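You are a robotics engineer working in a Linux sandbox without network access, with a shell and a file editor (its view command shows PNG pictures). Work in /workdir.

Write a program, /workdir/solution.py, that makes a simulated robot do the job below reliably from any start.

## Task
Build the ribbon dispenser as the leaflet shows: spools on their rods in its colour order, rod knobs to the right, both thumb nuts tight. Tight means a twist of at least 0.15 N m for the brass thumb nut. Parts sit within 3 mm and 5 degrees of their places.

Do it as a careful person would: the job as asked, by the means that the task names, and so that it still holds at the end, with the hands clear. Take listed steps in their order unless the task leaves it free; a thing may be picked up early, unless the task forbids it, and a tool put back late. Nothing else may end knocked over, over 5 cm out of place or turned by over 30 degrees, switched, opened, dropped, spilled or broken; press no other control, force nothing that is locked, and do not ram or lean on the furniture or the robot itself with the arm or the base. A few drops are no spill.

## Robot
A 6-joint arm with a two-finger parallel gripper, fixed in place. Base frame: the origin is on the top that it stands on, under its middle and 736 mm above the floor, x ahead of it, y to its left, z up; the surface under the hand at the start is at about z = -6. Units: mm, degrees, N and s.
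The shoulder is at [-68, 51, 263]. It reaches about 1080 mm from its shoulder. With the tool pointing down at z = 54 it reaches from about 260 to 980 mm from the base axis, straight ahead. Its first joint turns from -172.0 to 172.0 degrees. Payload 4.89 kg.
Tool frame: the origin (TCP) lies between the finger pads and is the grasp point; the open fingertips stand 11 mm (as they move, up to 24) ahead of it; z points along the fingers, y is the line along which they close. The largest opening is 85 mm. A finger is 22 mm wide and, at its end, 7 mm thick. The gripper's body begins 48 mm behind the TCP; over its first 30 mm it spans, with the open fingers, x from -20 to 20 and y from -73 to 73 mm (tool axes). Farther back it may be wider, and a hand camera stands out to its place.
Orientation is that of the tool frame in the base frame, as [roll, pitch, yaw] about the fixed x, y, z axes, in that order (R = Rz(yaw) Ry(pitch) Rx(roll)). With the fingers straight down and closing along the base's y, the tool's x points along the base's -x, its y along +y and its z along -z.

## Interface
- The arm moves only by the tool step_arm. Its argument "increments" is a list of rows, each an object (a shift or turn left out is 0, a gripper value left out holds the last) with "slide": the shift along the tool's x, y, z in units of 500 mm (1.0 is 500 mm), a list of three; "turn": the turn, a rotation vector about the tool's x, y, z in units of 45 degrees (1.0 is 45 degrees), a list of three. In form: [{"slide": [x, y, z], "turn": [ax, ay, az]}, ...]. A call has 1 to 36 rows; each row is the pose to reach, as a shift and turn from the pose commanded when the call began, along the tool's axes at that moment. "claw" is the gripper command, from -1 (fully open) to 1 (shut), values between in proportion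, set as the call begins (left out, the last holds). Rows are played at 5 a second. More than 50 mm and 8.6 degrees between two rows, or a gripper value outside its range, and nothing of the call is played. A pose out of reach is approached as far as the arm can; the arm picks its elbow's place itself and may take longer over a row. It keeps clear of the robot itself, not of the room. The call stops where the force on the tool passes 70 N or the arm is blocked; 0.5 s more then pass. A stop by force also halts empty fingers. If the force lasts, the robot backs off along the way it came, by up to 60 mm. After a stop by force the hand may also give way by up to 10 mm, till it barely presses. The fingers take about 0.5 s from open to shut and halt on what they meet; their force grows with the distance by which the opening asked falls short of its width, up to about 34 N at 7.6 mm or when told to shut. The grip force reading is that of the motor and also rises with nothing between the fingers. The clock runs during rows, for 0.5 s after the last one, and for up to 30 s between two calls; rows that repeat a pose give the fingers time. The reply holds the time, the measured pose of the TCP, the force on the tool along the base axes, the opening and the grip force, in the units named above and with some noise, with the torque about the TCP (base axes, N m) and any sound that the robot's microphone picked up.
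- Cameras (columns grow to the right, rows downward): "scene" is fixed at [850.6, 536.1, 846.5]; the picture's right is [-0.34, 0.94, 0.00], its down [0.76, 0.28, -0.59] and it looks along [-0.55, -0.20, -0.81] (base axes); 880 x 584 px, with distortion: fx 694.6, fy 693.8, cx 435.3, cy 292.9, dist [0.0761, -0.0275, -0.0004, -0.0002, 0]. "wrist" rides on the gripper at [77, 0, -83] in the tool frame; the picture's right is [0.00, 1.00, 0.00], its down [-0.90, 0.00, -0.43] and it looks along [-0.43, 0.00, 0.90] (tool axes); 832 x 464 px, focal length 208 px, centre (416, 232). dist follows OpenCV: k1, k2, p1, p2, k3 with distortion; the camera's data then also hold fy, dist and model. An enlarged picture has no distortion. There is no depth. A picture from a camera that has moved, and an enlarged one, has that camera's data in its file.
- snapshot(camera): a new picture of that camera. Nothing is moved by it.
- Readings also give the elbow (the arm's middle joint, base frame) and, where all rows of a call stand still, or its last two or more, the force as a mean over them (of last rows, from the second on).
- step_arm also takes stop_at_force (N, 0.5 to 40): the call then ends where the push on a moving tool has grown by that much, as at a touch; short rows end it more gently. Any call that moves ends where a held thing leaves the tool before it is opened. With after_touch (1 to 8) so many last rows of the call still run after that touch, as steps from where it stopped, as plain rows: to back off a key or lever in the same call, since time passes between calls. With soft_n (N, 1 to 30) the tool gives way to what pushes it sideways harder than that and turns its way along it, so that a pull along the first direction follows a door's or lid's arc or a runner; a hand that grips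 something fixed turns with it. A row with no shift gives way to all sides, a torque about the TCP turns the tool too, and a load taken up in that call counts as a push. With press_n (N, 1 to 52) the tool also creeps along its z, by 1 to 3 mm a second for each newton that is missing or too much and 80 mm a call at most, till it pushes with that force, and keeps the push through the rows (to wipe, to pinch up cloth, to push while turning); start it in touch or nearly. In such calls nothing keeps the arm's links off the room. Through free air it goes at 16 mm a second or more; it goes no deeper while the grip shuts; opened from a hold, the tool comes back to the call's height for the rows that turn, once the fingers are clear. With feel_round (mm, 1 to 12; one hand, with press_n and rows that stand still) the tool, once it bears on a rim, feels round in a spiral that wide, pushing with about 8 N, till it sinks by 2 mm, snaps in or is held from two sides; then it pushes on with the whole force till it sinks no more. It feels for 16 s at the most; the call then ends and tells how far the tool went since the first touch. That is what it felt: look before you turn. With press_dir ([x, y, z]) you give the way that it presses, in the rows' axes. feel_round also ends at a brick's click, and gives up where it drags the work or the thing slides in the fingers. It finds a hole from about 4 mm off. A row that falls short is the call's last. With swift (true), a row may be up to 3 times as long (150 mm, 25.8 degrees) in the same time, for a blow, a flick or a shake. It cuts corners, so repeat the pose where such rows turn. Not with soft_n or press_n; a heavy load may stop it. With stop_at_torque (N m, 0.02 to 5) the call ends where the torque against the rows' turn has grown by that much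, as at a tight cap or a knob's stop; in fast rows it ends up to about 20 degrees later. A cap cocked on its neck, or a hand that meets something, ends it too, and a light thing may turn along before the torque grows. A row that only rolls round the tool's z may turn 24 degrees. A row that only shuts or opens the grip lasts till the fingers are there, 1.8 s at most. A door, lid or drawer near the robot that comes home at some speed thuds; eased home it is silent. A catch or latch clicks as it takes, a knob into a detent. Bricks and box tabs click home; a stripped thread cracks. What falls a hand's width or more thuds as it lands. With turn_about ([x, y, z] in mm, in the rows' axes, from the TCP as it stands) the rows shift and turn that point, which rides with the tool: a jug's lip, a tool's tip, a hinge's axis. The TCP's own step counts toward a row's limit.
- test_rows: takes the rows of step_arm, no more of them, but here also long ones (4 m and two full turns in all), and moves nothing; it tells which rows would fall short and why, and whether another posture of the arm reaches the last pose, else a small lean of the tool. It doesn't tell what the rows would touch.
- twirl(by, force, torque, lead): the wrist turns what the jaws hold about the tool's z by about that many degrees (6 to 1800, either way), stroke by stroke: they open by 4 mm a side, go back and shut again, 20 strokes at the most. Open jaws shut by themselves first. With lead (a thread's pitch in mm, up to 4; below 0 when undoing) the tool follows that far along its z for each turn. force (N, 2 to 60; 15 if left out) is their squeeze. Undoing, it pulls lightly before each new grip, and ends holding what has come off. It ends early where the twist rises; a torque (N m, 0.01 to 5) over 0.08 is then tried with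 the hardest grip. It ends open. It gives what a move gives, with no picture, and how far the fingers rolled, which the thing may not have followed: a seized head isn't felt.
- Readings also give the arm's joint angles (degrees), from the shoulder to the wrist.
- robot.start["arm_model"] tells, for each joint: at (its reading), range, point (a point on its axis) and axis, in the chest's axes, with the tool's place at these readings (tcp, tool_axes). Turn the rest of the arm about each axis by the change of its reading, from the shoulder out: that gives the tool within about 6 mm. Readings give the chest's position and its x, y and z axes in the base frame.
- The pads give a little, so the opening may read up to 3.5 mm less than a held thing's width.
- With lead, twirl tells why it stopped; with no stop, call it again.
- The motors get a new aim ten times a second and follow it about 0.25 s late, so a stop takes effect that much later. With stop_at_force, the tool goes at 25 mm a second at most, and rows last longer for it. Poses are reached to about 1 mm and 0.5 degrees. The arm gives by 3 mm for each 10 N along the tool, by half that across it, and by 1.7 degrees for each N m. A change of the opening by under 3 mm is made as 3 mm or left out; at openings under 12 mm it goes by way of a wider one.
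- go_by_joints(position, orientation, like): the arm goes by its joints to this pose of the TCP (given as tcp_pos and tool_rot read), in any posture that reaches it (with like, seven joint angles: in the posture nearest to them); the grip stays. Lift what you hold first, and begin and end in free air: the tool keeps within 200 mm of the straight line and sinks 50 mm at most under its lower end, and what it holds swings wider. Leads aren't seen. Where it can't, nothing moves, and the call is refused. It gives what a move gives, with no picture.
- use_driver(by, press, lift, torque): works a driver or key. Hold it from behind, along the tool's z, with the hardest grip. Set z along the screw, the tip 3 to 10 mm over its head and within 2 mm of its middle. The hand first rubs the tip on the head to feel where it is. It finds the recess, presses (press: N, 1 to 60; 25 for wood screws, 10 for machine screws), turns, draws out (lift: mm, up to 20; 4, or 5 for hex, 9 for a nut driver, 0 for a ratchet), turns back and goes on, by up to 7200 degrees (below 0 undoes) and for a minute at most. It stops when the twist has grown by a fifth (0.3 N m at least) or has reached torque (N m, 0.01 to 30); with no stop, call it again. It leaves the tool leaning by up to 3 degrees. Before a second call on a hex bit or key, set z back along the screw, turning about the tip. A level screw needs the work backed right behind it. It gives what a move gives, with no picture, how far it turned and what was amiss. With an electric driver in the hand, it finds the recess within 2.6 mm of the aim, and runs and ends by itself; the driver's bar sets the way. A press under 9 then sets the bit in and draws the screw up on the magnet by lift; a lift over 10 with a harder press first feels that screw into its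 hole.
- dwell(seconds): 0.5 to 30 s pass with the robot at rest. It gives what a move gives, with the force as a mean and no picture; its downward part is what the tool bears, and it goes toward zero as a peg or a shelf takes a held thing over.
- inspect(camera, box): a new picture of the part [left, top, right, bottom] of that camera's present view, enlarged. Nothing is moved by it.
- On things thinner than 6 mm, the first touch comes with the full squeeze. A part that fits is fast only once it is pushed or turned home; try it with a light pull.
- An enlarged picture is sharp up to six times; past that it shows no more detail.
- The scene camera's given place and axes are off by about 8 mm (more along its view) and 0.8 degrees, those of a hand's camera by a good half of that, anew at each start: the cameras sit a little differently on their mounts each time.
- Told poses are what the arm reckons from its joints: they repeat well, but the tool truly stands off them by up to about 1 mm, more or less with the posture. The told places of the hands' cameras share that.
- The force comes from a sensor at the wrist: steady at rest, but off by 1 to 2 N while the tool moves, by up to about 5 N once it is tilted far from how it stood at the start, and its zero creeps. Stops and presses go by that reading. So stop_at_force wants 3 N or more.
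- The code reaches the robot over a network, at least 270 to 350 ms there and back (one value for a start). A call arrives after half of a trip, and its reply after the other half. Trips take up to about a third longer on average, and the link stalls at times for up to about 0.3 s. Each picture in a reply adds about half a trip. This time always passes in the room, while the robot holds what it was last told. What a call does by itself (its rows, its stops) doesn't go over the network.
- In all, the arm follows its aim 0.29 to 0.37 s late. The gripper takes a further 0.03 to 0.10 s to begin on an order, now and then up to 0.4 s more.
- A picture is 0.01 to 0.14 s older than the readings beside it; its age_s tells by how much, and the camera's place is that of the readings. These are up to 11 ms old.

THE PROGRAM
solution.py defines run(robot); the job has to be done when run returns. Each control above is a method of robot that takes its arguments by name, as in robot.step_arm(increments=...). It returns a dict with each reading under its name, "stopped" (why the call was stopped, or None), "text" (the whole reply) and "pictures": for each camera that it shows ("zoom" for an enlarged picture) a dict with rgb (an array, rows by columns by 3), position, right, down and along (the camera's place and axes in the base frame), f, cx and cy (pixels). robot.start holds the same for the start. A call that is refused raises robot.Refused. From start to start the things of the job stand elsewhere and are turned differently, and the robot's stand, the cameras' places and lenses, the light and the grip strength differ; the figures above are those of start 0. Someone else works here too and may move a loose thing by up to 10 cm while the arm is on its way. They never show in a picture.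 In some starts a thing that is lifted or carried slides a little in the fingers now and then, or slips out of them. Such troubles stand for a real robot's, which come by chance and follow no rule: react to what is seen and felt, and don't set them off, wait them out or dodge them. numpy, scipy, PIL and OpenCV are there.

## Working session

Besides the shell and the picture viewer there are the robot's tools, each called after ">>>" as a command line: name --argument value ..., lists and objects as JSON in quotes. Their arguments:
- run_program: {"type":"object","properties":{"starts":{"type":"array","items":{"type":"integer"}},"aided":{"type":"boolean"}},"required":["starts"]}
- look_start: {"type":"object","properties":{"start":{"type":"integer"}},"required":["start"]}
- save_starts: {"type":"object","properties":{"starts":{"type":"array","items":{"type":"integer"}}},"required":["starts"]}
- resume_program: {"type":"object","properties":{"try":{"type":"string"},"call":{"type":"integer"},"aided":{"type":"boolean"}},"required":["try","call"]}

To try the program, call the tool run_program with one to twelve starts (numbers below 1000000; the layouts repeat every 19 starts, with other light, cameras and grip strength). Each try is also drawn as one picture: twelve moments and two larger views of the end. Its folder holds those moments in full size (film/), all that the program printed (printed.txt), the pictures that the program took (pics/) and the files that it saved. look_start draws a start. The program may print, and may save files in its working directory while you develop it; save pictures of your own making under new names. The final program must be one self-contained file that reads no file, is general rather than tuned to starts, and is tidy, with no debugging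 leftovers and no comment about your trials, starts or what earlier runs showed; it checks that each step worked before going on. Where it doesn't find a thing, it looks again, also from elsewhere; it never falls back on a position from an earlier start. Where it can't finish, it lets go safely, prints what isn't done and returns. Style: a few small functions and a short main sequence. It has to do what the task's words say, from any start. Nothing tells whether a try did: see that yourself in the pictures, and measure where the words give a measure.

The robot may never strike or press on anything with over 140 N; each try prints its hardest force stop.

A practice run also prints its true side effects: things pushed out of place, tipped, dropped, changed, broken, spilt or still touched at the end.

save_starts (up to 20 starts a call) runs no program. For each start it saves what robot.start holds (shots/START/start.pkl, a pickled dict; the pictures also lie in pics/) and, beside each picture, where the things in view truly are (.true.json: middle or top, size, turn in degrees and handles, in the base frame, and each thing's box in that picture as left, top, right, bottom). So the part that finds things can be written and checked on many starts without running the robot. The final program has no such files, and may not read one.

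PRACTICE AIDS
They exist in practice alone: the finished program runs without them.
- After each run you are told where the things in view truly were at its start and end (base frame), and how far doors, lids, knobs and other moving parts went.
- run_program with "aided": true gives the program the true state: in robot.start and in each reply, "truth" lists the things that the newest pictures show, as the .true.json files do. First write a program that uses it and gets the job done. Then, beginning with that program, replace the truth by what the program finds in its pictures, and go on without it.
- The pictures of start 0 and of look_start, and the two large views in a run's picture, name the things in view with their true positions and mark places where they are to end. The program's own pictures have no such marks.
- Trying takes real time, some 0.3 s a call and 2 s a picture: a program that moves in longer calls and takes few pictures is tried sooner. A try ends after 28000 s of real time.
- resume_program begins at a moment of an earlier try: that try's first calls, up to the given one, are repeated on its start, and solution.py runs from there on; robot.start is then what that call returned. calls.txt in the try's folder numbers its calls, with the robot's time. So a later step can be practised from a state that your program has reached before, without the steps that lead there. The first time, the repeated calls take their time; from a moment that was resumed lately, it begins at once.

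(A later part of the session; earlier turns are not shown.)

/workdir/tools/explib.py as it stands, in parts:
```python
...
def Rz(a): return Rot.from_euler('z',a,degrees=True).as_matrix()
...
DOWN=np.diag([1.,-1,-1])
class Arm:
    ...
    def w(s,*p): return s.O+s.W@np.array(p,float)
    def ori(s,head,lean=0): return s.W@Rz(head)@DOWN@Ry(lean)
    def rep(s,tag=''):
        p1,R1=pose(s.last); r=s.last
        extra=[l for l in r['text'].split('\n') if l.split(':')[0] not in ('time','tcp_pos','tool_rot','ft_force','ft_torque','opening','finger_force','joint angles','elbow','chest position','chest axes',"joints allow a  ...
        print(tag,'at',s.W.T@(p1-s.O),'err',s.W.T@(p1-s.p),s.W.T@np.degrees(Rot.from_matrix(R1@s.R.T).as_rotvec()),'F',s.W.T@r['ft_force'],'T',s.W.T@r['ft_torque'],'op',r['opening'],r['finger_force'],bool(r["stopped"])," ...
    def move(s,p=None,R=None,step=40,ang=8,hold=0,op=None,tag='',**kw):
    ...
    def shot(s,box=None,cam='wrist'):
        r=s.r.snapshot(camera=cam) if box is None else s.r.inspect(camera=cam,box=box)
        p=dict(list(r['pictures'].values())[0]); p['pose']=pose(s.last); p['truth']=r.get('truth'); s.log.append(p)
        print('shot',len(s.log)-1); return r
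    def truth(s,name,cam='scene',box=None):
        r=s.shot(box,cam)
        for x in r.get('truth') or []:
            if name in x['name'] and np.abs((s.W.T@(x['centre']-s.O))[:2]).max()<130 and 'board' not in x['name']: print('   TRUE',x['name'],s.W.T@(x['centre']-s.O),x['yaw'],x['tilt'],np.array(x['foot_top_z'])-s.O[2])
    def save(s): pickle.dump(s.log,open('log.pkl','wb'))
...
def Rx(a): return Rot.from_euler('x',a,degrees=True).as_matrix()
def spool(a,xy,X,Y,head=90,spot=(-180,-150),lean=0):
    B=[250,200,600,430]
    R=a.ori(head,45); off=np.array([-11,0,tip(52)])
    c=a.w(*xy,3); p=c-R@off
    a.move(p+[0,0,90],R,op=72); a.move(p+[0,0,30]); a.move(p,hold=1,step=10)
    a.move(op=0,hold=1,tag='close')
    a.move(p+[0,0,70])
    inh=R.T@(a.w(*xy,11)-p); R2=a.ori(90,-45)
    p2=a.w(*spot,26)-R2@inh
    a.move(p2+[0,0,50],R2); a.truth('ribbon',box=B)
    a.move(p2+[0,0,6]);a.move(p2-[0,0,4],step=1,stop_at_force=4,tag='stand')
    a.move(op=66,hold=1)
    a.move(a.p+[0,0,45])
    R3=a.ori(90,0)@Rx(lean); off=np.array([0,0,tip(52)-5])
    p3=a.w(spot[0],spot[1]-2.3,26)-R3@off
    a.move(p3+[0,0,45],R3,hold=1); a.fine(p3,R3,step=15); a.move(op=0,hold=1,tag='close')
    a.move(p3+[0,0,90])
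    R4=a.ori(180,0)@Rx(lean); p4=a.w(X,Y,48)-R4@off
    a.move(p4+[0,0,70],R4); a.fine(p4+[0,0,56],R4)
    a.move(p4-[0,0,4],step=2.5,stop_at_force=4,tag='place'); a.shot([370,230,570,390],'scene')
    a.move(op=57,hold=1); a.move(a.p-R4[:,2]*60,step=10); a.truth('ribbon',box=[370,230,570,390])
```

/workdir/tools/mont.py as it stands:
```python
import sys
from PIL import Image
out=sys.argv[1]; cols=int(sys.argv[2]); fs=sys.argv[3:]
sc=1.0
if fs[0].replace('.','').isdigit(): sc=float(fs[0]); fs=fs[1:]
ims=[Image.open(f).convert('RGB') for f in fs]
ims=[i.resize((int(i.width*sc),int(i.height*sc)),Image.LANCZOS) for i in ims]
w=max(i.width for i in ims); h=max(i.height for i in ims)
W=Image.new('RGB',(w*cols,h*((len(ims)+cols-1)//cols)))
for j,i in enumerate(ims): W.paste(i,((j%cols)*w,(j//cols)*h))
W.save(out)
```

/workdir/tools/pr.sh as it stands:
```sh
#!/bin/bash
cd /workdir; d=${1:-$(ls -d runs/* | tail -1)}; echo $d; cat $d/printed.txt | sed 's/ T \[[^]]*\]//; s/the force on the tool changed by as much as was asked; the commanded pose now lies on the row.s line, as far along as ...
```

>>> resume_program --try "runs/007_start1" --call 195 --aided true

```text
start 1: the program ran to its end; ended at 351 s after 28 calls; force stops 0; side effects: none; picture: runs/010_start1/film.png
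truly, at the start (base frame, mm): green side panel middle [91.0, 360.0, 36.0], turned 48.0 degrees; green side panel middle [128.0, 401.0, 36.0], turned 48.0 degrees; spool rod middle [328.0, 610.0, 21.0], turned -132.0 degrees; spool rod middle [365.0, 651.0, 21.0], turned -132.0 degrees; pink ribbon spool middle [160.0, 258.0, 15.0], turned 48.0 degrees; red ribbon spool middle [482.0, 594.0, 15.0], turned 48.0 degrees; yellow ribbon spool middle [479.0, 462.0, 15.0], turned 48.0 degrees; teal ribbon spool middle [249.0, 246.0, 15.0], turned -18.0 degrees; purple ribbon spool middle [419.0, 523.0, 15.0], turned 48.0 degrees; blue ribbon spool middle [217.0, 328.0, 15.0], turned 48.0 degrees; guide bar middle [399.0, 695.0, 21.0], turned 138.0 degrees; brass thumb nut middle [338.0, 312.0, 12.0], turned -66.0 degrees; brass thumb nut middle [410.0, 425.0, 12.0], turned -107.0 degrees; dispenser base middle [269.0, 469.0, 29.0], turned 48.0 degrees; cream work board middle [288.0, 452.0, 9.0], turned 48.0 degrees
truly, at the end (base frame, mm): green side panel middle [230.0, 450.0, 42.0], turned 48.0 degrees; green side panel middle [284.0, 510.0, 42.0], turned 48.0 degrees; spool rod middle [238.0, 503.0, 57.0], turned -42.0 degrees; spool rod middle [365.0, 651.0, 21.0], turned -132.0 degrees; pink ribbon spool middle [160.0, 258.0, 15.0], turned 48.0 degrees; red ribbon spool middle [482.0, 594.0, 15.0], turned 48.0 degrees; yellow ribbon spool middle [479.0, 462.0, 15.0], turned 48.0 degrees; teal ribbon spool middle [219.0, 482.0, 56.0], turned 138.0 degrees; purple ribbon spool middle [234.0, 499.0, 56.0], turned 138.0 degrees; blue ribbon spool middle [249.0, 515.0, 56.0], turned 138.0 degrees; guide bar middle [399.0, 695.0, 21.0], turned 138.0 degrees;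 brass thumb nut middle [338.0, 312.0, 12.0], turned -66.0 degrees; brass thumb nut middle [410.0, 425.0, 12.0], turned -107.0 degrees; dispenser base middle [270.0, 469.0, 29.0], turned 48.0 degrees; cream work board middle [288.0, 452.0, 9.0], turned 48.0 degrees; leaflet middle [100.0, 713.0, 131.0], turned 47.0 degrees
40.2 []
shot 9
   TRUE green side panel [-42.16  16.94  37.8 ] 48.0 3 [ 7.8 67.8]
   TRUE green side panel [39.23 16.21 37.8 ] 48.0 3 [ 7.8 67.8]
   TRUE spool rod [25.25 46.68 53.8 ] -42.0 89 [42.8 63.8]
   TRUE teal ribbon spool [-27.9   45.93  52.8 ] 143.0 93 [16.8 88.8]
   TRUE purple ribbon spool [-3.82 46.08 51.8 ] 139.0 89 [26.8 77.8]
   TRUE blue ribbon spool [18.19 47.05 51.8 ] 139.0 89 [26.8 77.8]
   TRUE dispenser base [ 0.13 -0.15 24.8 ] 48.0 0 [-0.2 49.8]
(-65, 53.8, 0) n12+0 at [59.85 46.22 68.7 ] err [ 0.65 -0.58  0.1 ] [ 0.3 -0.1  0.1] F [0.82 0.74 0.1 ] T [-0.05  0.07  0.02] op 16.8 37.5 False t 344.2 []
shot 10
   TRUE green side panel [-40.75  16.86  37.8 ] 48.0 0 [ 7.8 66.8]
   TRUE green side panel [39.97 16.88 37.8 ] 48.0 1 [ 7.8 66.8]
   TRUE spool rod [ 2.58 46.46 53.8 ] -42.0 89 [42.8 63.8]
   TRUE teal ribbon spool [-25.74  46.52  51.8 ] 137.0 89 [16.8 87.8]
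   TRUE purple ribbon spool [-3.82 46.08 51.8 ] 138.0 89 [26.8 77.8]
   TRUE blue ribbon spool [18.19 47.05 51.8 ] 138.0 89 [25.8 76.8]
   TRUE dispenser base [ 0.13 -0.15 24.8 ] 48.0 0 [-0.2 49.8]
(-62, 53.5, 0) n2+0 at [61.97 46.11 68.7 ] err [-0.23 -0.69  0.4 ] [ 0.3 -0.1  0.1] F [0.19 0.84 0.4 ] T [ 0.04  0.08 -0.02] op 16.8 37.4 False t 346.2 []
shot 11
   TRUE green side panel [-40.75  16.86  37.8 ] 48.0 0 [ 7.8 66.8]
   TRUE green side panel [39.97 16.88 37.8 ] 48.0 1 [ 7.8 66.8]
   TRUE spool rod [ 3.99 46.38 53.8 ] -42.0 89 [42.8 63.8]
   TRUE teal ribbon spool [-23.66  45.71  51.8 ] 137.0 89 [16.8 87.8]
   TRUE purple ribbon spool [-1.66 46.68 51.8 ] 138.0 89 [26.8 77.8]
   TRUE blue ribbon spool [20.27 46.24 51.8 ] 138.0 89 [25.8 76.8]
   TRUE dispenser base [ 0.13 -0.15 24.8 ] 48.0 0 [-0.2 49.8]
 n1+1 at [62.03 46.03 68.7 ] err [-0.17 -0.77  0.4 ] [ 0.3 -0.1  0.1] F [ 0.63 -0.1   0.  ] T [0.03 0.1  0.02] op 30.4 0.1 False t 348.4 ['mean force: [0.11, 0.65, 0.29]']
 n2+0 at [ 61.76  46.19 118.1 ] err [-0.44 -0.61 -0.2 ] [ 0.3 -0.1  0.1] F [ 0.63 -0.1  -0.6 ] T [ 0.04  0.09 -0.01] op 30.4 0.0 False t 349.9 []
shot 12
   TRUE green side panel [-40.75  16.86  37.8 ] 48.0 0 [ 7.8 66.8]
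   TRUE green side panel [39.97 16.88 37.8 ] 48.0 0 [ 7.8 66.8]
   TRUE spool rod [ 3.99 46.38 52.8 ] -42.0 90 [42.8 62.8]
   TRUE teal ribbon spool [-24.33  46.45  51.8 ] 138.0 90 [15.8 86.8]
   TRUE purple ribbon spool [-1.66 46.68 51.8 ] 138.0 90 [25.8 76.8]
   TRUE blue ribbon spool [20.27 46.24 51.8 ] 138.0 90 [25.8 76.8]
   TRUE dispenser base [ 0.13 -0.15 24.8 ] 48.0 0 [-0.2 49.8]
```

```bash
cd /workdir && d=$(ls -d runs/* | tail -1); python3 tools/mont.py /tmp/m.png 4 0.45 $(ls $d/pics/*.png | tail -12)
```

```text
(no output)
```

View /tmp/m.png

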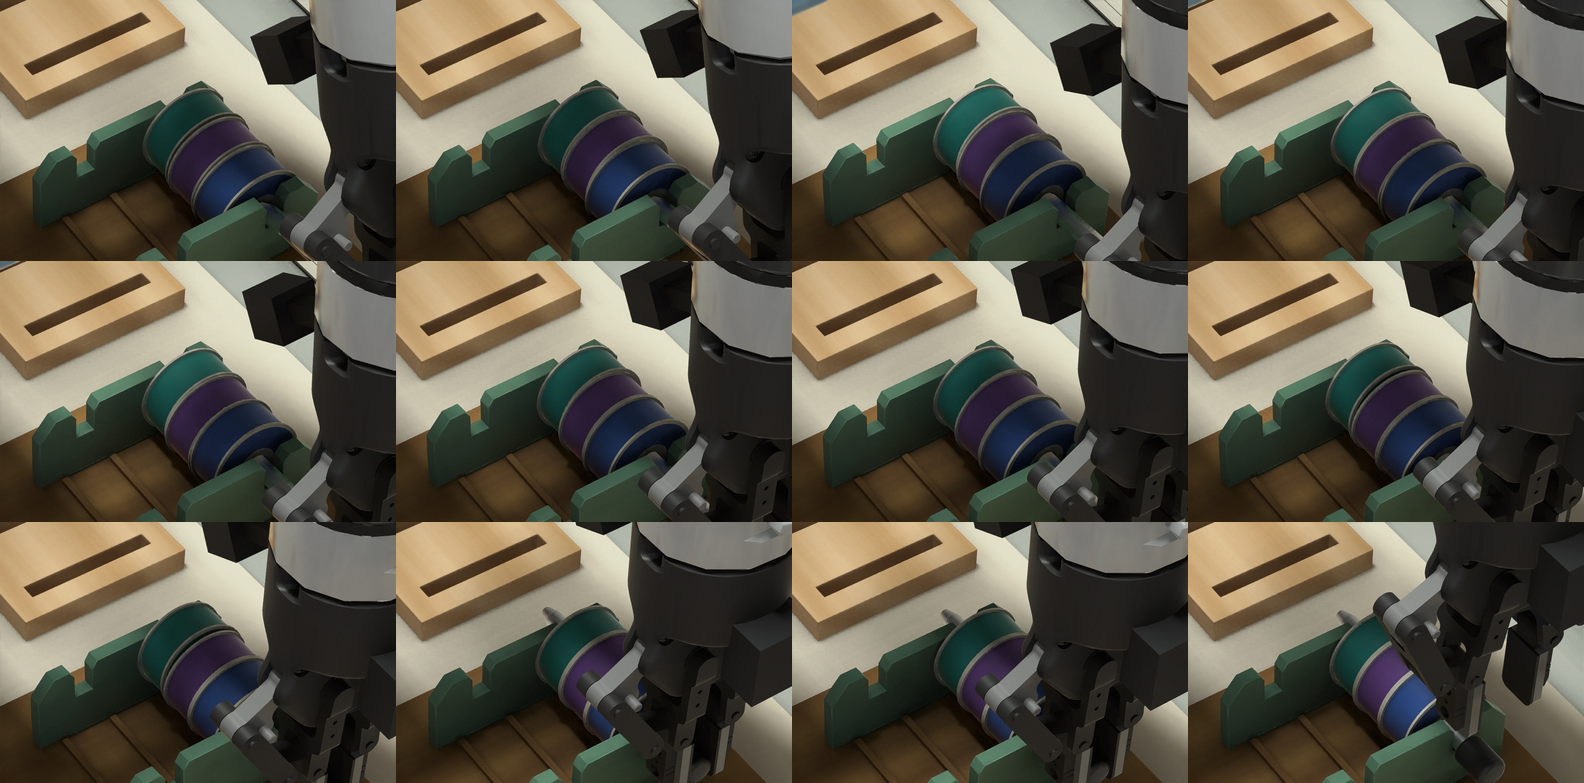

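```bash
cd /workdir && tools/pr.sh | grep -v TRUE | cut -c1-170 | head -20; tail -3 runs/010_start1/calls.txt | cut -c1-150
cat tools/explib.py > solution.py && cat >> solution.py <<'E'
def run(robot):
    a=Arm(robot); B=[400,230,560,336]
    a.move(a.p+[0,0,40])
    a.move(a.w(-150,-80,170),a.ori(135))
    spool(a,(-230,-59.6),-23.5,-13,lean=-15)
    a.move(a.w(100,-80,170),a.ori(135))
    spool(a,(235,-74),0,-13,lean=-15,spot=(235,-110))
    a.move(a.w(100,-80,170),a.ori(135))
    spool(a,(135,-160),23.5,-13,lean=-15,spot=(235,-110))
    a.save()
E
python3 - <<'E'
import sys; sys.path.insert(0,'tools')
from explib import *
print((Rz(180)@DOWN@Rx(-15))[:,2])
E
```

```text
runs/010_start1
 n3+2 at [155.87  46.42 121.6 ] err [-0.26 -0.38  0.16] [ 0.39 -0.1   0.3 ] F [ 1.26  1.14 -1.2 ] op 16.8 37.7 False t 314.0 []
 n5+2 at [156.09  46.48  97.3 ] err [-0.05 -0.32 -0.14] [0.39 0.   0.3 ] F [ 0.28  1.33 -0.1 ] op 16.8 37.7 False t 316.4 []
(32, 50.8, 15) n5+0 at [148.5   46.24  97.4 ] err [ 0.36 -0.56  0.16] [ 0.39 -0.1   0.3 ] F [ 1.75  1.04 -1.  ] op 16.8 37.8 False t 318.9 []
(27, 50.6, 15) n3+0 at [143.13  46.38  97.3 ] err [-0.01 -0.42  0.26] [0.48 0.   0.23] F [ 1.55  1.26 -0.3 ] op 16.8 37.7 False t 321.1 []
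(22, 51, 8) n8+0 at [143.62  46.43  83.3 ] err [ 0.69 -0.37  0.36] [ 0.2  -0.2   0.23] F [ 0.25  0.77 -0.2 ] op 16.8 38.1 False t 324.2 []
(12, 50, 7) n5+0 at [133.85  46.37  79.9 ] err [ 0.38 -0.43  0.07] [0.3  0.   0.24] F [1.07 0.16 0.2 ] op 16.8 37.2 False t 326.8 []
(4, 50.2, 5) n5+0 at [126.63  46.47  75.6 ] err [ 0.19 -0.33 -0.17] [0.3  0.   0.23] F [0.58 0.25 0.1 ] op 16.8 37.6 False t 329.3 []
(-12, 49.9, 3.7) n8+0 at [111.12  46.36  72.9 ] err [ 0.13 -0.44  0.22] [ 0.4  -0.1   0.13] F [ 1.73  0.62 -0.5 ] op 16.8 38.1 False t 332.5 []
(-19, 50.1, 3) n4+0 at [104.76  46.55  71.7 ] err [ 0.5  -0.25  0.32] [ 0.2  -0.1   0.21] F [ 0.74  0.53 -0.5 ] op 16.8 37.7 False t 334.7 []
(-30, 53.8, 0) n6+0 at [94.42 46.53 68.7 ] err [ 0.22 -0.27  0.1 ] [ 0.3 -0.2  0.1] F [ 0.56 -0.03 -0.6 ] op 16.8 37.7 False t 337.4 []
(-42, 53.8, 0) n6+0 at [82.52 46.59 68.9 ] err [ 0.32 -0.21  0.3 ] [ 0.3 -0.1  0.2] F [ 1.03 -0.69  0.2 ] op 16.8 37.3 False t 340.2 []
(-65, 53.8, 0) n12+0 at [59.85 46.22 68.7 ] err [ 0.65 -0.58  0.1 ] [ 0.3 -0.1  0.1] F [0.82 0.74 0.1 ] op 16.8 37.5 False t 344.2 []
(-62, 53.5, 0) n2+0 at [61.97 46.11 68.7 ] err [-0.23 -0.69  0.4 ] [ 0.3 -0.1  0.1] F [0.19 0.84 0.4 ] op 16.8 37.4 False t 346.2 []
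 n1+1 at [62.03 46.03 68.7 ] err [-0.17 -0.77  0.4 ] [ 0.3 -0.1  0.1] F [ 0.63 -0.1   0.  ] op 30.4 0.1 False t 348.4 []
 n2+0 at [ 61.76  46.19 118.1 ] err [-0.44 -0.61 -0.2 ] [ 0.3 -0.1  0.1] F [ 0.63 -0.1  -0.6 ] op 30.4 0.0 False t 349.9 []
239_zoom.png 241_zoom.png 243_zoom.png 245_zoom.png 248_zoom.png 250_zoom.png 252_zoom.png 254_zoom.png 256_zoom.png 258_zoom.png 261_zoom.png 263_zoom.png 266_zoom.png 
221 348.4 s step_arm
222 349.9 s step_arm
223 350.2 s inspect
[ 0.    0.26 -0.97]
```

```bash
cd /workdir && sed -i 's/spot=(235,-110)/spot=(235,-140)/' solution.py
```

```text
(no output)
```

>>> resume_program --try "runs/010_start1" --call 222 --aided true

```text
start 1: the program crashed; ended at 376 s after 14 calls; force stops 0; side effects: none; picture: runs/011_start1/film.png
truly, at the start (base frame, mm): green side panel middle [91.0, 360.0, 36.0], turned 48.0 degrees; green side panel middle [128.0, 401.0, 36.0], turned 48.0 degrees; spool rod middle [328.0, 610.0, 21.0], turned -132.0 degrees; spool rod middle [365.0, 651.0, 21.0], turned -132.0 degrees; pink ribbon spool middle [160.0, 258.0, 15.0], turned 48.0 degrees; red ribbon spool middle [482.0, 594.0, 15.0], turned 48.0 degrees; yellow ribbon spool middle [479.0, 462.0, 15.0], turned 48.0 degrees; teal ribbon spool middle [249.0, 246.0, 15.0], turned -18.0 degrees; purple ribbon spool middle [419.0, 523.0, 15.0], turned 48.0 degrees; blue ribbon spool middle [217.0, 328.0, 15.0], turned 48.0 degrees; guide bar middle [399.0, 695.0, 21.0], turned 138.0 degrees; brass thumb nut middle [338.0, 312.0, 12.0], turned -66.0 degrees; brass thumb nut middle [410.0, 425.0, 12.0], turned -107.0 degrees; dispenser base middle [269.0, 469.0, 29.0], turned 48.0 degrees; cream work board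 middle [288.0, 452.0, 9.0], turned 48.0 degrees
truly, at the end (base frame, mm): green side panel middle [230.0, 450.0, 42.0], turned 48.0 degrees; green side panel middle [284.0, 510.0, 42.0], turned 48.0 degrees; spool rod middle [238.0, 503.0, 57.0], turned -42.0 degrees; spool rod middle [365.0, 651.0, 21.0], turned -132.0 degrees; pink ribbon spool middle [263.0, 234.0, 30.0], turned 48.0 degrees; red ribbon spool middle [482.0, 594.0, 15.0], turned 48.0 degrees; yellow ribbon spool middle [479.0, 462.0, 15.0], turned 48.0 degrees; teal ribbon spool middle [219.0, 482.0, 56.0], turned 138.0 degrees; purple ribbon spool middle [234.0, 499.0, 56.0], turned 138.0 degrees; blue ribbon spool middle [249.0, 515.0, 56.0], turned 138.0 degrees; guide bar middle [399.0, 695.0, 21.0], turned 138.0 degrees; brass thumb nut middle [338.0, 312.0, 12.0], turned -66.0 degrees; brass thumb nut middle [410.0, 425.0, 12.0], turned -107.0 degrees; cream work board middle [288.0, 452.0, 9.0], turned 48.0 degrees; dispenser base middle [270.0, 469.0, 29.0], turned 48.0 degrees
 0.05] op 72.1 0.1 False t 359.6 []
close n1+1 at [-229.51  -66.71   26.7 ] err [ 0.49 -0.37  1.4 ] [-0.2   0.14  0.14] F [ 0.1  -0.71  4.9 ] T [-0.11 -0.02  0.03] op 52.1 37.5 False t 361.5 ['mean force: [1.24, -0.45, 3.71]']
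 n2+0 at [-229.54  -67.13   96.7 ] err [ 0.46 -0.79  1.4 ] [-0.2   0.07  0.17] F [ 1.2  -1.48  0.7 ] T [0.   0.08 0.07] op 52.1 37.3 False t 362.9 []
 n12+0 at [-179.63 -136.31   83.8 ] err [ 0.37 -0.61  1.06] [-0.3   0.07 -0.07] F [-0.07 -1.41 -1.6 ] T [0.05 0.1  0.06] op 52.1 37.3 False t 366.2 []
shot 0
   TRUE teal ribbon spool [-24.33  46.45  51.8 ] 138.0 90 [15.8 86.8]
   TRUE purple ribbon spool [-1.66 46.68 51.8 ] 138.0 90 [25.8 76.8]
   TRUE blue ribbon spool [20.27 46.24 51.8 ] 138.0 90 [25.8 76.8]
 n2+0 at [-179.88 -135.73   39.6 ] err [ 0.12 -0.03  0.86] [-0.1   0.14 -0.04] F [-1.03 -2.14 -0.8 ] T [ 0.19 -0.03  0.16] op 52.1 37.8 False t 368.2 []
stand n10+0 at [-179.54 -135.96   32.  ] err [ 0.46 -0.26  3.26] [-0.2   0.14 -0.04] F [-0.02 -1.77 -0.9 ] T [0.03 0.09 0.07] op 52.1 37.8 True t 371.3 ["stopped in row 10: the force on the tool changed by as much as was asked; the commanded pose now lies on the row's line, as far along as the tool got"]
 n1+1 at [-179.54 -135.96   31.9 ] err [ 0.   0.  -0.1] [0. 0. 0.] F [ 0.17 -2.13 -1.3 ] T [0.09 0.11 0.05] op 65.5 0.1 False t 372.8 ['mean force: [1.62, -1.07, -1.09]']
 n2+0 at [-179.69 -136.09   76.8 ] err [-0.15 -0.13 -0.2 ] [0.1 0.  0.1] F [-0.24 -1.83 -2.2 ] T [-0.01  0.04  0.07] op 65.5 0.1 False t 374.2 []
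 n6+1 at [-182.22 -146.44   82.7 ] err [ 1.81  5.86 -3.31] [-17.22   5.59  -2.3 ] F [ 0.3   0.41 -1.  ] T [-0.07  0.07  0.03] op 65.5 0.0 False t 376.3 ["out of reach, approached as far as the arm can: row 5 (row 5: the arm would meet the robot's body; short by 4.0 mm and 10.0 degrees)"]
Traceback (most recent call last):
  File "solution.py", line 75, in run
    spool(a,(-230,-59.6),-23.5,-13,lean=-15)
    ~~~~~^^^^^^^^^^^^^^^^^^^^^^^^^^^^^^^^^^^
  File "solution.py", line 65, in spool
    a.move(p3+[0,0,45],R3,hold=1); a.fine(p3,R3,step=15); a.move(op=0,hold=1,tag='close')
    ~~~~~~^^^^^^^^^^^^^^^^^^^^^^^
  File "solution.py", line 30, in move
    assert 'out of reach' not in s.last['text']
           ^^^^^^^^^^^^^^^^^^^^^^^^^^^^^^^^^^^^
AssertionError
```

```bash
cd /workdir && d=$(ls -d runs/* | tail -1); python3 tools/mont.py /tmp/m.png 3 0.55 $(ls $d/pics/*.png | tail -9); tools/pr.sh | grep -e place -e stand -e close | cut -c1-170;  tail -3 $d/calls.txt
```

```text
close n1+1 at [-229.51  -66.71   26.7 ] err [ 0.49 -0.37  1.4 ] [-0.2   0.14  0.14] F [ 0.1  -0.71  4.9 ] op 52.1 37.5 False t 361.5 []
stand n10+0 at [-179.54 -135.96   32.  ] err [ 0.46 -0.26  3.26] [-0.2   0.14 -0.04] F [-0.02 -1.77 -0.9 ] op 52.1 37.8 True t 371.3 ["stopped in row 10: "]
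    a.move(p3+[0,0,45],R3,hold=1); a.fine(p3,R3,step=15); a.move(op=0,hold=1,tag='close')
234 372.8 s step_arm
235 374.2 s step_arm
236 376.3 s step_arm
```

View /tmp/m.png

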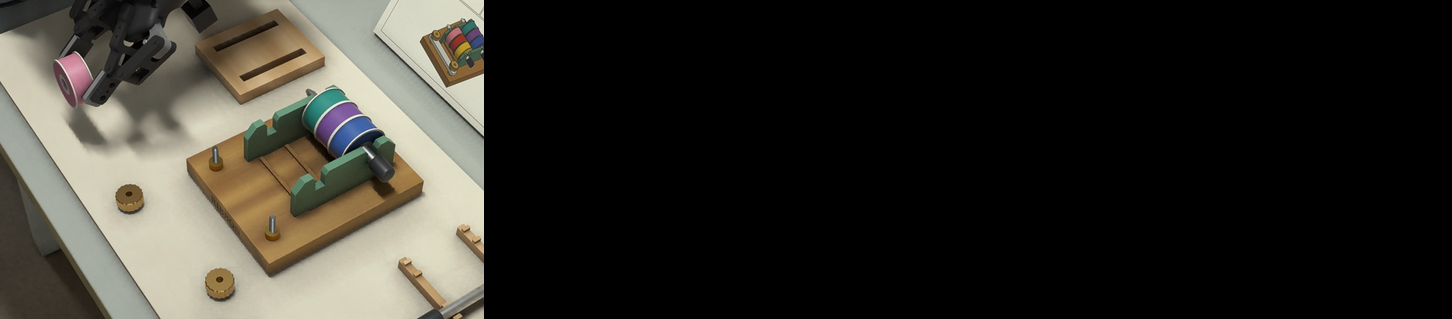

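```bash
cd /workdir && sed -i 's/R3=a.ori(90,0)@Rx(lean)/R3=a.ori(90,0)/' solution.py tools/explib.py
```

```text
(no output)
```

>>> resume_program --try "runs/010_start1" --call 222 --aided true

```text
start 1: the program ran to its end; ended at 501 s after 82 calls; force stops 0; side effects: rib yellow on the floor; picture: runs/012_start1/film.png
truly, at the start (base frame, mm): green side panel middle [91.0, 360.0, 36.0], turned 48.0 degrees; green side panel middle [128.0, 401.0, 36.0], turned 48.0 degrees; spool rod middle [328.0, 610.0, 21.0], turned -132.0 degrees; spool rod middle [365.0, 651.0, 21.0], turned -132.0 degrees; pink ribbon spool middle [160.0, 258.0, 15.0], turned 48.0 degrees; red ribbon spool middle [482.0, 594.0, 15.0], turned 48.0 degrees; yellow ribbon spool middle [479.0, 462.0, 15.0], turned 48.0 degrees; teal ribbon spool middle [249.0, 246.0, 15.0], turned -18.0 degrees; purple ribbon spool middle [419.0, 523.0, 15.0], turned 48.0 degrees; blue ribbon spool middle [217.0, 328.0, 15.0], turned 48.0 degrees; guide bar middle [399.0, 695.0, 21.0], turned 138.0 degrees; brass thumb nut middle [338.0, 312.0, 12.0], turned -66.0 degrees; brass thumb nut middle [410.0, 425.0, 12.0], turned -107.0 degrees; dispenser base middle [269.0, 469.0, 29.0], turned 48.0 degrees; cream work board middle [288.0, 452.0, 9.0], turned 48.0 degrees
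truly, at the end (base frame, mm): green side panel middle [229.0, 450.0, 42.0], turned 48.0 degrees; green side panel middle [284.0, 511.0, 42.0], turned 48.0 degrees; spool rod middle [237.0, 504.0, 57.0], turned -42.0 degrees; spool rod middle [365.0, 651.0, 21.0], turned -132.0 degrees; pink ribbon spool middle [264.0, 442.0, 52.0], turned 138.0 degrees; red ribbon spool middle [290.0, 474.0, 52.0], turned 138.0 degrees; teal ribbon spool middle [218.0, 483.0, 56.0], turned 138.0 degrees; purple ribbon spool middle [233.0, 500.0, 56.0], turned 138.0 degrees; blue ribbon spool middle [247.0, 516.0, 56.0], turned 138.0 degrees; guide bar middle [399.0, 695.0, 21.0], turned 138.0 degrees; brass thumb nut middle [338.0, 312.0, 12.0], turned -66.0 degrees; brass thumb nut middle [410.0, 425.0, 12.0], turned -107.0 degrees; dispenser base middle [270.0, 469.0, 29.0], turned 48.0 degrees; cream work board middle [288.0, 452.0, 9.0], turned 48.0 degrees; leaflet middle [100.0, 713.0, 131.0], turned 47.0 degrees
 -0.06  0.2 ] [ 0.1  -0.07  0.07] F [-0.19 -2.19 -1.9 ] T [0.04 0.06 0.07] op 65.5 0.0 False t 476.9 []
 n6+1 at [ 234.99 -142.18   86.7 ] err [-0.01  0.12  0.16] [ 0.3  0.1 -0.1] F [ 0.48 -0.38 -0.7 ] T [ 0.08  0.1  -0.01] op 65.5 0.1 False t 479.4 []
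 n3+2 at [ 234.99 -142.32   41.2 ] err [-0.01 -0.02 -0.34] [ 0.3  0.1 -0.1] F [ 0.75 -0.54  0.  ] T [0.08 0.12 0.01] op 65.5 0.1 False t 481.4 ['mean force: [0.73, 0.61, -0.11]']
close n1+1 at [ 234.99 -142.32   41.4 ] err [-0.01 -0.02 -0.14] [ 0.3  0.1 -0.1] F [ 0.7  -0.18  0.2 ] T [0.03 0.13 0.02] op 52.1 37.9 False t 483.6 ['mean force: [0.62, 0.44, 0.2]']
 n3+0 at [ 234.78 -142.24  131.4 ] err [-0.22  0.06 -0.14] [ 0.3  0.1 -0.1] F [0.92 0.02 0.2 ] T [-0.    0.13 -0.01] op 52.1 37.3 False t 485.2 []
 n12+0 at [ 23.5  -17.73 132.9 ] err [-0.   -0.71 -0.11] [ 0.1  0.2 -0.1] F [1.2  0.01 0.8 ] T [-0.04  0.17  0.03] op 52.1 37.3 False t 488.6 []
 n1+2 at [ 23.29 -17.65 119.3 ] err [-0.21 -0.63  0.29] [ 0.1  0.1 -0.1] F [ 1.12 -0.2   0.8 ] T [-0.01  0.15  0.04] op 52.1 37.4 False t 490.2 ['mean force: [0.73, 0.54, 0.52]']
  fix n1+1 at [ 23.98 -16.62 119.4 ] err [ 0.32 -0.1   0.63] [ 0.1  0.1 -0.1] F [ 0.95 -0.76  0.  ] T [0.09 0.12 0.03] op 52.1 37.7 False t 491.6 []
  fix n1+1 at [ 23.23 -17.43 118.4 ] err [-0.05 -0.59 -0.06] [ 0.1  0.1 -0.1] F [ 1.23 -0.77  0.4 ] T [0.07 0.17 0.04] op 52.1 37.4 False t 493.0 []
  fix n1+1 at [ 23.37 -17.58 119.  ] err [-0.13 -1.07  0.06] [ 0.1  0.1 -0.1] F [ 1.2  -0.13  0.1 ] T [-0.01  0.16  0.03] op 52.1 37.5 False t 494.4 []
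place n24+0 at [ 23.44 -17.51 114.7 ] err [-0.06 -0.49 55.69] [ 0.1  0.1 -0.1] F [ 1.46 -0.57  0.4 ] T [0.05 0.19 0.06] op 52.1 38.2 True t 496.2 ["stopped in row 4: the force on the tool changed by as much as was asked; the commanded pose now lies on the row's line, as far along as the tool got"]
shot 7
 n1+1 at [ 23.45 -17.37 114.6 ] err [ 0.01  0.14 -0.1 ] [0. 0. 0.] F [ 1.17 -0.7   0.5 ] T [0.06 0.16 0.04] op 57.7 0.1 False t 498.3 ['mean force: [1.28, 0.71, 0.17]']
 n6+0 at [ 22.87 -32.42 172.5 ] err [-0.57  0.62 -0.16] [0. 0. 0.] F [1.14 0.08 0.6 ] T [-0.04  0.15  0.02] op 57.7 0.0 False t 500.5 []
shot 8
   TRUE pink ribbon spool [-23.95 -13.76  47.8 ] 138.0 90 [14.8 80.8]
   TRUE red ribbon spool [ 17.23 -11.67  47.8 ] 138.0 90 [20.8 74.8]
   TRUE teal ribbon spool [-24.26  47.86  51.8 ] 138.0 90 [14.8 87.8]
   TRUE purple ribbon spool [-1.59 48.09 51.8 ] 138.0 90 [25.8 76.8]
   TRUE blue ribbon spool [19.67 48.39 51.8 ] 138.0 90 [25.8 76.8]
```

```bash
cd /workdir && d=$(ls -d runs/* | tail -1); python3 tools/mont.py /tmp/m.png 3 0.55 $(ls $d/pics/*.png | tail -9); tools/pr.sh | grep -e place -e stand -e close | cut -c1-170;  tail -3 $d/calls.txt
```

```text
close n1+1 at [-229.8   -66.84   26.7 ] err [ 0.2  -0.49  1.4 ] [-0.2   0.21  0.21] F [ 1.01 -0.97  1.6 ] op 52.1 37.8 False t 361.5 []
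stand n10+0 at [-179.85 -136.37   32.3 ] err [ 0.15 -0.67  3.56] [-0.1   0.07  0.13] F [ 0.39 -1.93 -0.3 ] op 52.1 37.9 True t 371.2 ["stopped in row 10: "]
close n1+1 at [-180.2  -152.56   41.7 ] err [0.07 0.13 0.13] [0.2 0.2 0.1] F [ 0.57  0.11 -0.3 ] op 52.1 37.7 False t 382.3 []
place n24+0 at [-22.73 -17.5   61.8 ] err [ 0.77 -0.48  2.79] [ 0.3  0.1 -0.2] F [ 1.32 -0.56  1.1 ] op 51.4 37.3 True t 399.3 ["stopped in row 24: "]
close n1+1 at [234.99 -80.15  26.6 ] err [-0.01  0.59  1.3 ] [-0.4   0.07  0.07] F [ 1.61 -0.3   2.2 ] op 52.1 37.6 False t 413.8 []
stand n10+0 at [ 235.06 -124.76   31.  ] err [0.06 0.94 2.26] [-0.4 -0.   0.2] F [-0.74 -1.87  2.2 ] op 52.1 37.2 False t 423.4 []
close n1+1 at [ 234.87 -141.89   41.6 ] err [-0.23  1.07  1.21] [-0.5  0.1  0.3] F [0.3  0.41 0.3 ] op 52.1 37.7 False t 436.0 []
place n24+0 at [ -0.45 -16.69 114.7 ] err [-0.45  0.33 55.69] [-0.4  0.1  0.3] F [1.72 0.33 1.9 ] op 52.1 37.8 True t 448.7 ["stopped in row 4: "]
close n1+1 at [ 134.77 -167.02   25.5 ] err [-0.23 -0.27  0.2 ] [ 0.2  -0.21 -0.01] F [ 1.24 -0.63  1.6 ] op 52.1 37.6 False t 464.0 []
stand n10+0 at [ 235.18 -126.4    33.  ] err [ 0.18 -0.7   4.26] [-0.   -0.14 -0.26] F [ 0.12 -1.78 -0.5 ] op 52.1 37.6 True t 473.9 ["stopped in row 9: "]
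close n1+1 at [ 234.99 -142.32   41.4 ] err [-0.01 -0.02 -0.14] [ 0.3  0.1 -0.1] F [ 0.7  -0.18  0.2 ] op 52.1 37.9 False t 483.6 []
place n24+0 at [ 23.44 -17.51 114.7 ] err [-0.06 -0.49 55.69] [ 0.1  0.1 -0.1] F [ 1.46 -0.57  0.4 ] op 52.1 38.2 True t 496.2 ["stopped in row 4: "]
302 498.3 s step_arm
303 500.5 s step_arm
304 500.9 s inspect
```

View /tmp/m.png

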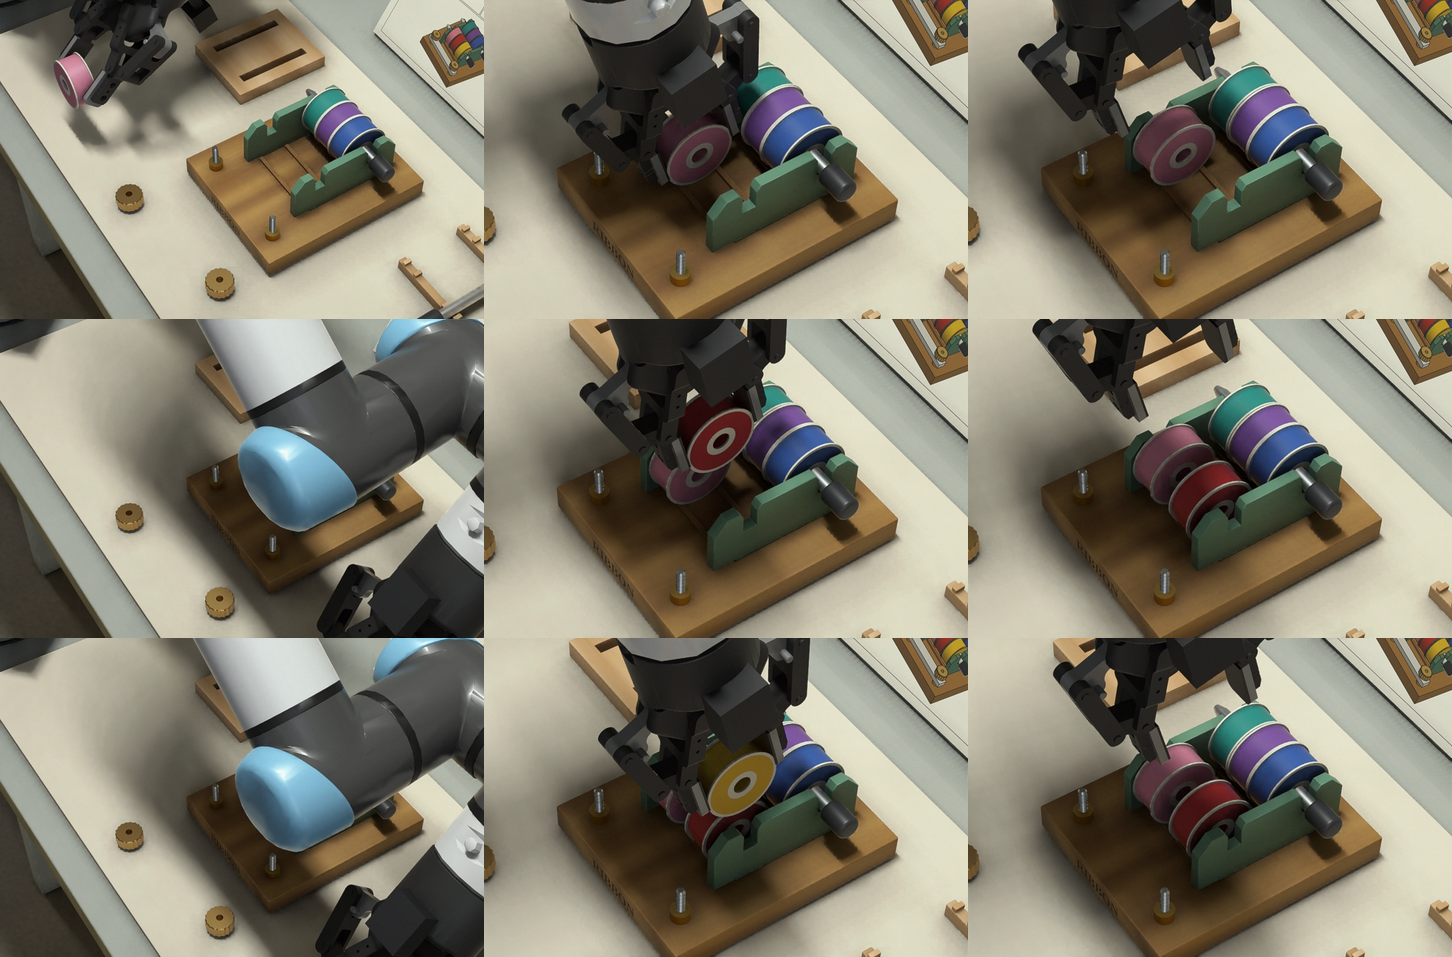

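```bash
cd /workdir && cat tools/explib.py > solution.py && cat >> solution.py <<'E'
def run(robot):
    a=Arm(robot); B=[350,230,530,350]
    a.move(a.w(150,0,170),a.ori(135))
    R=a.ori(90); p=a.w(254.6,55.1,35)
    a.move(p+[0,0,50],R,op=34); a.move(p,R,step=15,hold=2); a.move(op=0,hold=1); a.move(p+[0,0,90])
    R=a.ori(180); q=a.w(0,-70,35+18)
    a.move(q+[0,0,80],R); a.move(q+[0,0,26],R,hold=2,step=20); a.shot([216,100,616,464]); a.truth('bar',box=B)
    a.move(q+[0,0,-5],R,step=1.5,stop_at_force=5,tag='bar'); a.truth('bar',box=B)
    a.move(op=28,hold=1); a.move(a.p+[0,0,60])
    R=a.ori(270); p=a.w(61.1,-133.6,24+5)
    a.move(p+[0,0,70],R,op=45); a.move(p,R,step=15,hold=2); a.move(op=0,hold=1); a.move(p+[0,0,80]); a.shot([316,230,516,400])
    q=a.w(50,-70,29+50)
    a.move(q+[0,0,30]); a.move(q+[0,0,4],step=10,hold=2); a.shot([316,230,516,400])
    a.move(q+[0,0,-8],step=1,stop_at_force=4,tag='nut'); a.truth('nut',box=B)
    a.last=robot.twirl(by=720,force=15,torque=0.2,lead=1.0); print(a.last['text']); a.rep(); a.truth(' ',box=B)
    a.last=robot.twirl(by=1800,force=15,torque=0.2,lead=1.0); print(a.last['text']); a.rep(); a.truth(' ',box=B)
    print([k for k in a.last])
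    a.save()
E
```

```text
(no output)
```

>>> resume_program --try "runs/012_start1" --call 303 --aided true

```text
start 1: the program ran to its end; ended at 654 s after 27 calls; force stops 1, the hardest at 100 N; side effects: rib cheek2 is still touched; picture: runs/013_start1/film.png
truly, at the start (base frame, mm): green side panel middle [91.0, 360.0, 36.0], turned 48.0 degrees; green side panel middle [128.0, 401.0, 36.0], turned 48.0 degrees; spool rod middle [328.0, 610.0, 21.0], turned -132.0 degrees; spool rod middle [365.0, 651.0, 21.0], turned -132.0 degrees; pink ribbon spool middle [160.0, 258.0, 15.0], turned 48.0 degrees; red ribbon spool middle [482.0, 594.0, 15.0], turned 48.0 degrees; yellow ribbon spool middle [479.0, 462.0, 15.0], turned 48.0 degrees; teal ribbon spool middle [249.0, 246.0, 15.0], turned -18.0 degrees; purple ribbon spool middle [419.0, 523.0, 15.0], turned 48.0 degrees; blue ribbon spool middle [217.0, 328.0, 15.0], turned 48.0 degrees; guide bar middle [399.0, 695.0, 21.0], turned 138.0 degrees; brass thumb nut middle [338.0, 312.0, 12.0], turned -66.0 degrees; brass thumb nut middle [410.0, 425.0, 12.0], turned -107.0 degrees; dispenser base middle [269.0, 469.0, 29.0], turned 48.0 degrees; cream work board middle [288.0, 452.0, 9.0], turned 48.0 degrees
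truly, at the end (base frame, mm): green side panel middle [229.0, 450.0, 42.0], turned 47.0 degrees; green side panel middle [284.0, 509.0, 42.0], turned 47.0 degrees; spool rod middle [239.0, 505.0, 57.0], turned -43.0 degrees; spool rod middle [365.0, 651.0, 21.0], turned -132.0 degrees; pink ribbon spool middle [263.0, 441.0, 52.0], turned 137.0 degrees; red ribbon spool middle [557.0, 523.0, 15.0], turned 52.0 degrees; yellow ribbon spool middle [295.0, 477.0, 52.0], turned 137.0 degrees; teal ribbon spool middle [220.0, 485.0, 56.0], turned 137.0 degrees; purple ribbon spool middle [235.0, 501.0, 56.0], turned 137.0 degrees; blue ribbon spool middle [250.0, 517.0, 56.0], turned 137.0 degrees; guide bar middle [321.0, 420.0, 39.0], turned -133.0 degrees; brass thumb nut middle [338.0, 312.0, 12.0], turned -66.0 degrees; brass thumb nut middle [355.0, 457.0, 52.0], turned -4.0 degrees; dispenser base middle [269.0, 468.0, 29.0], turned 47.0 degrees; cream work board middle [288.0, 452.0, 9.0], turned 48.0 degrees; leaflet middle [100.0, 713.0, 131.0], turned 47.0 degrees
'stops so far: 1, the hardest at 100 N', 'fingers rolled: 720.0', 'strokes: 5']
shot 6
   TRUE green side panel [-41.42  17.61  37.8 ] 48.0 0 [ 7.8 66.8]
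   TRUE green side panel [39.97 16.88 37.8 ] 48.0 0 [ 7.8 66.8]
   TRUE spool rod [ 5.47 47.72 52.8 ] -42.0 90 [42.8 62.8]
   TRUE pink ribbon spool [-23.95 -13.76  47.8 ] 138.0 90 [13.8 80.8]
   TRUE yellow ribbon spool [ 24.29 -12.04  47.8 ] 138.0 90 [20.8 74.8]
   TRUE teal ribbon spool [-22.84  47.79  51.8 ] 138.0 90 [14.8 87.8]
   TRUE purple ribbon spool [-0.17 48.02 51.8 ] 138.0 90 [25.8 76.8]
   TRUE blue ribbon spool [21.08 48.32 51.8 ] 138.0 90 [25.8 76.8]
   TRUE guide bar [ -0.74 -70.91  34.8 ] -132.0 0 [29.8 38.8]
   TRUE brass thumb nut [ 49.58 -70.01  50.8 ] -113.0 0 [42.8 57.8]
   TRUE dispenser base [ 0.13 -0.15 24.8 ] 48.0 0 [-0.2 49.8]
time: 653.1
tcp_pos: [354.8, 457.2, 77.1]
tool_rot: [-180.0, -0.6, 67.9]
ft_force: [1.2, 0.3, 1.0]
mean force: [1.06, 0.08, 0.79]
ft_torque: [-0.03, 0.14, 0.01]
opening: 38.5
finger_force: 0.0
joint angles: [42.8, 27.9, 0.0, 116.9, 145.3, 89.8, 154.9]
elbow: [201.1, 140.0, 639.1]
chest position: [-0.1, -0.0, 263.1]
chest axes: [[1.0, 0.0, 0.0], [0.0, 1.0, 0.0], [0.0, 0.0, 1.0]]
stops so far: 1, the hardest at 100 N
fingers rolled: 970.0
strokes: 6
 at [ 48.11 -71.06  72.9 ] err [-2.01 -0.46 -1.4 ] [  0.14  -0.82 110.2 ] F [ 1.03 -0.69  1.  ] T [0.08 0.12 0.01] op 38.5 0.0 False t 653.1 ['mean force: [1.06, 0.08, 0.79]', 'stops so far: 1, the hardest at 100 N', 'fingers rolled: 970.0', 'strokes: 6']
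shot 7
   TRUE green side panel [-41.42  17.61  37.8 ] 47.0 0 [ 7.8 66.8]
   TRUE green side panel [39.23 16.21 37.8 ] 47.0 0 [ 7.8 66.8]
   TRUE spool rod [ 6.14 46.98 52.8 ] -43.0 90 [42.8 62.8]
   TRUE pink ribbon spool [-25.36 -13.68  47.8 ] 137.0 90 [13.8 80.8]
   TRUE yellow ribbon spool [ 22.81 -13.37  47.8 ] 137.0 90 [21.8 73.8]
   TRUE teal ribbon spool [-21.43  47.71  51.8 ] 137.0 90 [14.8 87.8]
   TRUE purple ribbon spool [ 0.49 47.27 51.8 ] 137.0 90 [25.8 76.8]
   TRUE blue ribbon spool [22.42 46.83 51.8 ] 137.0 90 [25.8 76.8]
   TRUE guide bar [ -2.15 -70.84  34.8 ] -133.0 0 [29.8 38.8]
   TRUE brass thumb nut [ 48.09 -71.35  47.8 ] -4.0 0 [39.8 54.8]
   TRUE dispenser base [-1.28 -0.07 24.8 ] 47.0 0 [-0.2 49.8]
['stopped', 'text', 'time', 'tcp_pos', 'tool_rot', 'ft_force', 'mean force', 'ft_torque', 'opening', 'finger_force', 'joint angles', 'elbow', 'chest position', 'chest axes', 'stops so far', 'fingers rolled', 'strokes', 'truth', 'pictures']
```

```bash
cd /workdir && d=$(ls -d runs/* | tail -1); python3 tools/mont.py /tmp/m.png 3 0.55 $(ls $d/pics/*.png | tail -9); tools/pr.sh | head -30| cut -c1-170;  tail -5 $d/calls.txt
```

```text
runs/013_start1
 n6+0 at [149.98   0.21 169.7 ] err [-0.02  0.21 -0.3 ] [-0.28  0.14  0.2 ] F [ 0.35 -0.09  0.1 ] op 56.7 0.0 False t 507.4 ['stops so far: 1, the hardest at 100 N']
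 n6+0 at [254.4   55.21  84.2 ] err [-0.2   0.11 -0.8 ] [-0.1  0.1  0.1] F [ 0.56 -0.03  0.1 ] op 33.6 0.0 False t 509.6 ['stops so far: 1, the hardest at 100 N']
 n4+2 at [254.11  55.08  34.5 ] err [-0.49 -0.02 -0.5 ] [-0.1 -0.   0.1] F [ 1.03 -0.69  0.3 ] op 33.6 0.0 False t 511.8 [, 'stops so far: 1, the hardest at 100 N']
 n1+1 at [254.05  55.16  34.7 ] err [-0.55  0.06 -0.3 ] [-0.1 -0.   0.1] F [ 0.41 -0.3   0.4 ] op 19.9 38.2 False t 513.6 [, 'stops so far: 1, the hardest at 100 N']
 n3+0 at [253.77  55.31 124.4 ] err [-0.83  0.21 -0.6 ] [-0.1  0.1  0.1] F [ 0.84 -0.19 -0.5 ] op 19.9 37.7 False t 515.2 ['stops so far: 1, the hardest at 100 N']
 n12+0 at [  0.35 -70.33 133.9 ] err [ 0.35 -0.33  0.9 ] [-0.1  0.5  0.3] F [ 0.62 -0.39 -0.8 ] op 19.9 37.8 False t 518.6 ['stops so far: 1, the hardest at 100 N']
 n3+2 at [ -0.07 -70.17  79.4 ] err [-0.07 -0.17  0.4 ] [-0.1  0.5  0.2] F [ 0.91 -0.26  0.3 ] op 19.9 38.4 False t 520.5 [, 'stops so far: 1, the hardest at 100 N']
   TRUE guide bar [ -0.74 -70.91  60.8 ] -132.0 1 [55.8 66.8]
bar n21+0 at [  0.15 -70.11  52.7 ] err [ 0.15 -0.11  4.7 ] [-0.1 -0.1  0.2] F [ 0.85 -0.04  0.8 ] op 19.9 37.9 True t 526.8 ['stops so far: 1, the hardest at 100 N', "st
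   TRUE guide bar [  0.   -70.24  34.8 ] -132.0 0 [29.8 38.8]
 n1+1 at [ -0.04 -70.95  52.8 ] err [-0.19 -0.84  0.1 ] [-0.   0.  -0.1] F [1.14 0.08 0.5 ] op 28.0 0.0 False t 529.1 [, 'stops so far: 1, the hardest at 100 N']
 n2+0 at [  0.77 -70.49 113.1 ] err [ 0.62 -0.39  0.4 ] [-0.2  0.3 -0.1] F [ 0.2  -0.22  0.4 ] op 28.0 0.0 False t 530.6 ['stops so far: 1, the hardest at 100 N']
 n12+0 at [  60.94 -134.19   99.1 ] err [-0.16 -0.59  0.1 ] [-0.1  0.6 -0.1] F [-0.16 -0.28  0.4 ] op 44.8 0.1 False t 534.0 ['stops so far: 1, the hardest at 100 N']
 n5+2 at [  60.61 -133.82   29.1 ] err [-0.49 -0.22  0.1 ] [-0.1  0.5 -0.3] F [ 1.17 -0.7   0.4 ] op 44.8 0.1 False t 536.4 [, 'stops so far: 1, the hardest at 100 N']
 n1+1 at [  60.61 -133.82   29.3 ] err [-0.49 -0.22  0.3 ] [-0.1  0.5 -0.3] F [ 1.3  -0.85  0.9 ] op 25.5 37.2 False t 538.6 [, 'stops so far: 1, the hardest at 100 N']
 n2+0 at [  61.02 -133.98  108.9 ] err [-0.08 -0.38 -0.1 ] [-0.1  0.5 -0.3] F [ 0.44  0.26 -0.4 ] op 25.5 38.0 False t 539.9 ['stops so far: 1, the hardest at 100 N']
 n2+0 at [ 49.49 -70.36 108.8 ] err [-0.51 -0.36 -0.2 ] [-0.1  0.5 -0.3] F [ 0.08 -1.14 -0.6 ] op 25.5 37.5 False t 541.9 ['stops so far: 1, the hardest at 100 N']
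 n3+2 at [ 49.97 -70.74  82.9 ] err [-0.03 -0.74 -0.1 ] [-0.1  0.5 -0.3] F [ 0.68 -0.46 -0.3 ] op 25.5 37.5 False t 543.9 [, 'stops so far: 1, the hardest at 100 N']
nut n12+0 at [ 50.11 -70.6   74.3 ] err [ 0.11 -0.6   3.3 ] [-0.1  0.5 -0.3] F [ 1.25 -0.49  0.3 ] op 25.2 36.2 True t 547.4 ['stops so far: 1, the hardest at 100 N', "st
   TRUE brass thumb nut [ 49.58 -70.01  52.8 ] -112.0 0 [44.8 59.8]
time: 589.7
tcp_pos: [355.3, 458.7, 76.9]
tool_rot: [-179.6, -0.5, 137.8]
ft_force: [1.1, 0.5, 0.2]
mean force: [1.28, 0.11, 0.22]
ft_torque: [-0.08, 0.19, 0.02]
opening: 38.5
finger_force: 0.2
joint angles: [42.8, 28.2, 0.0, 116.0, 143.8, 89.5, 85.0]
326 547.8 s inspect
327 589.7 s twirl
328 590.1 s inspect
329 653.1 s twirl
330 653.6 s inspect
```

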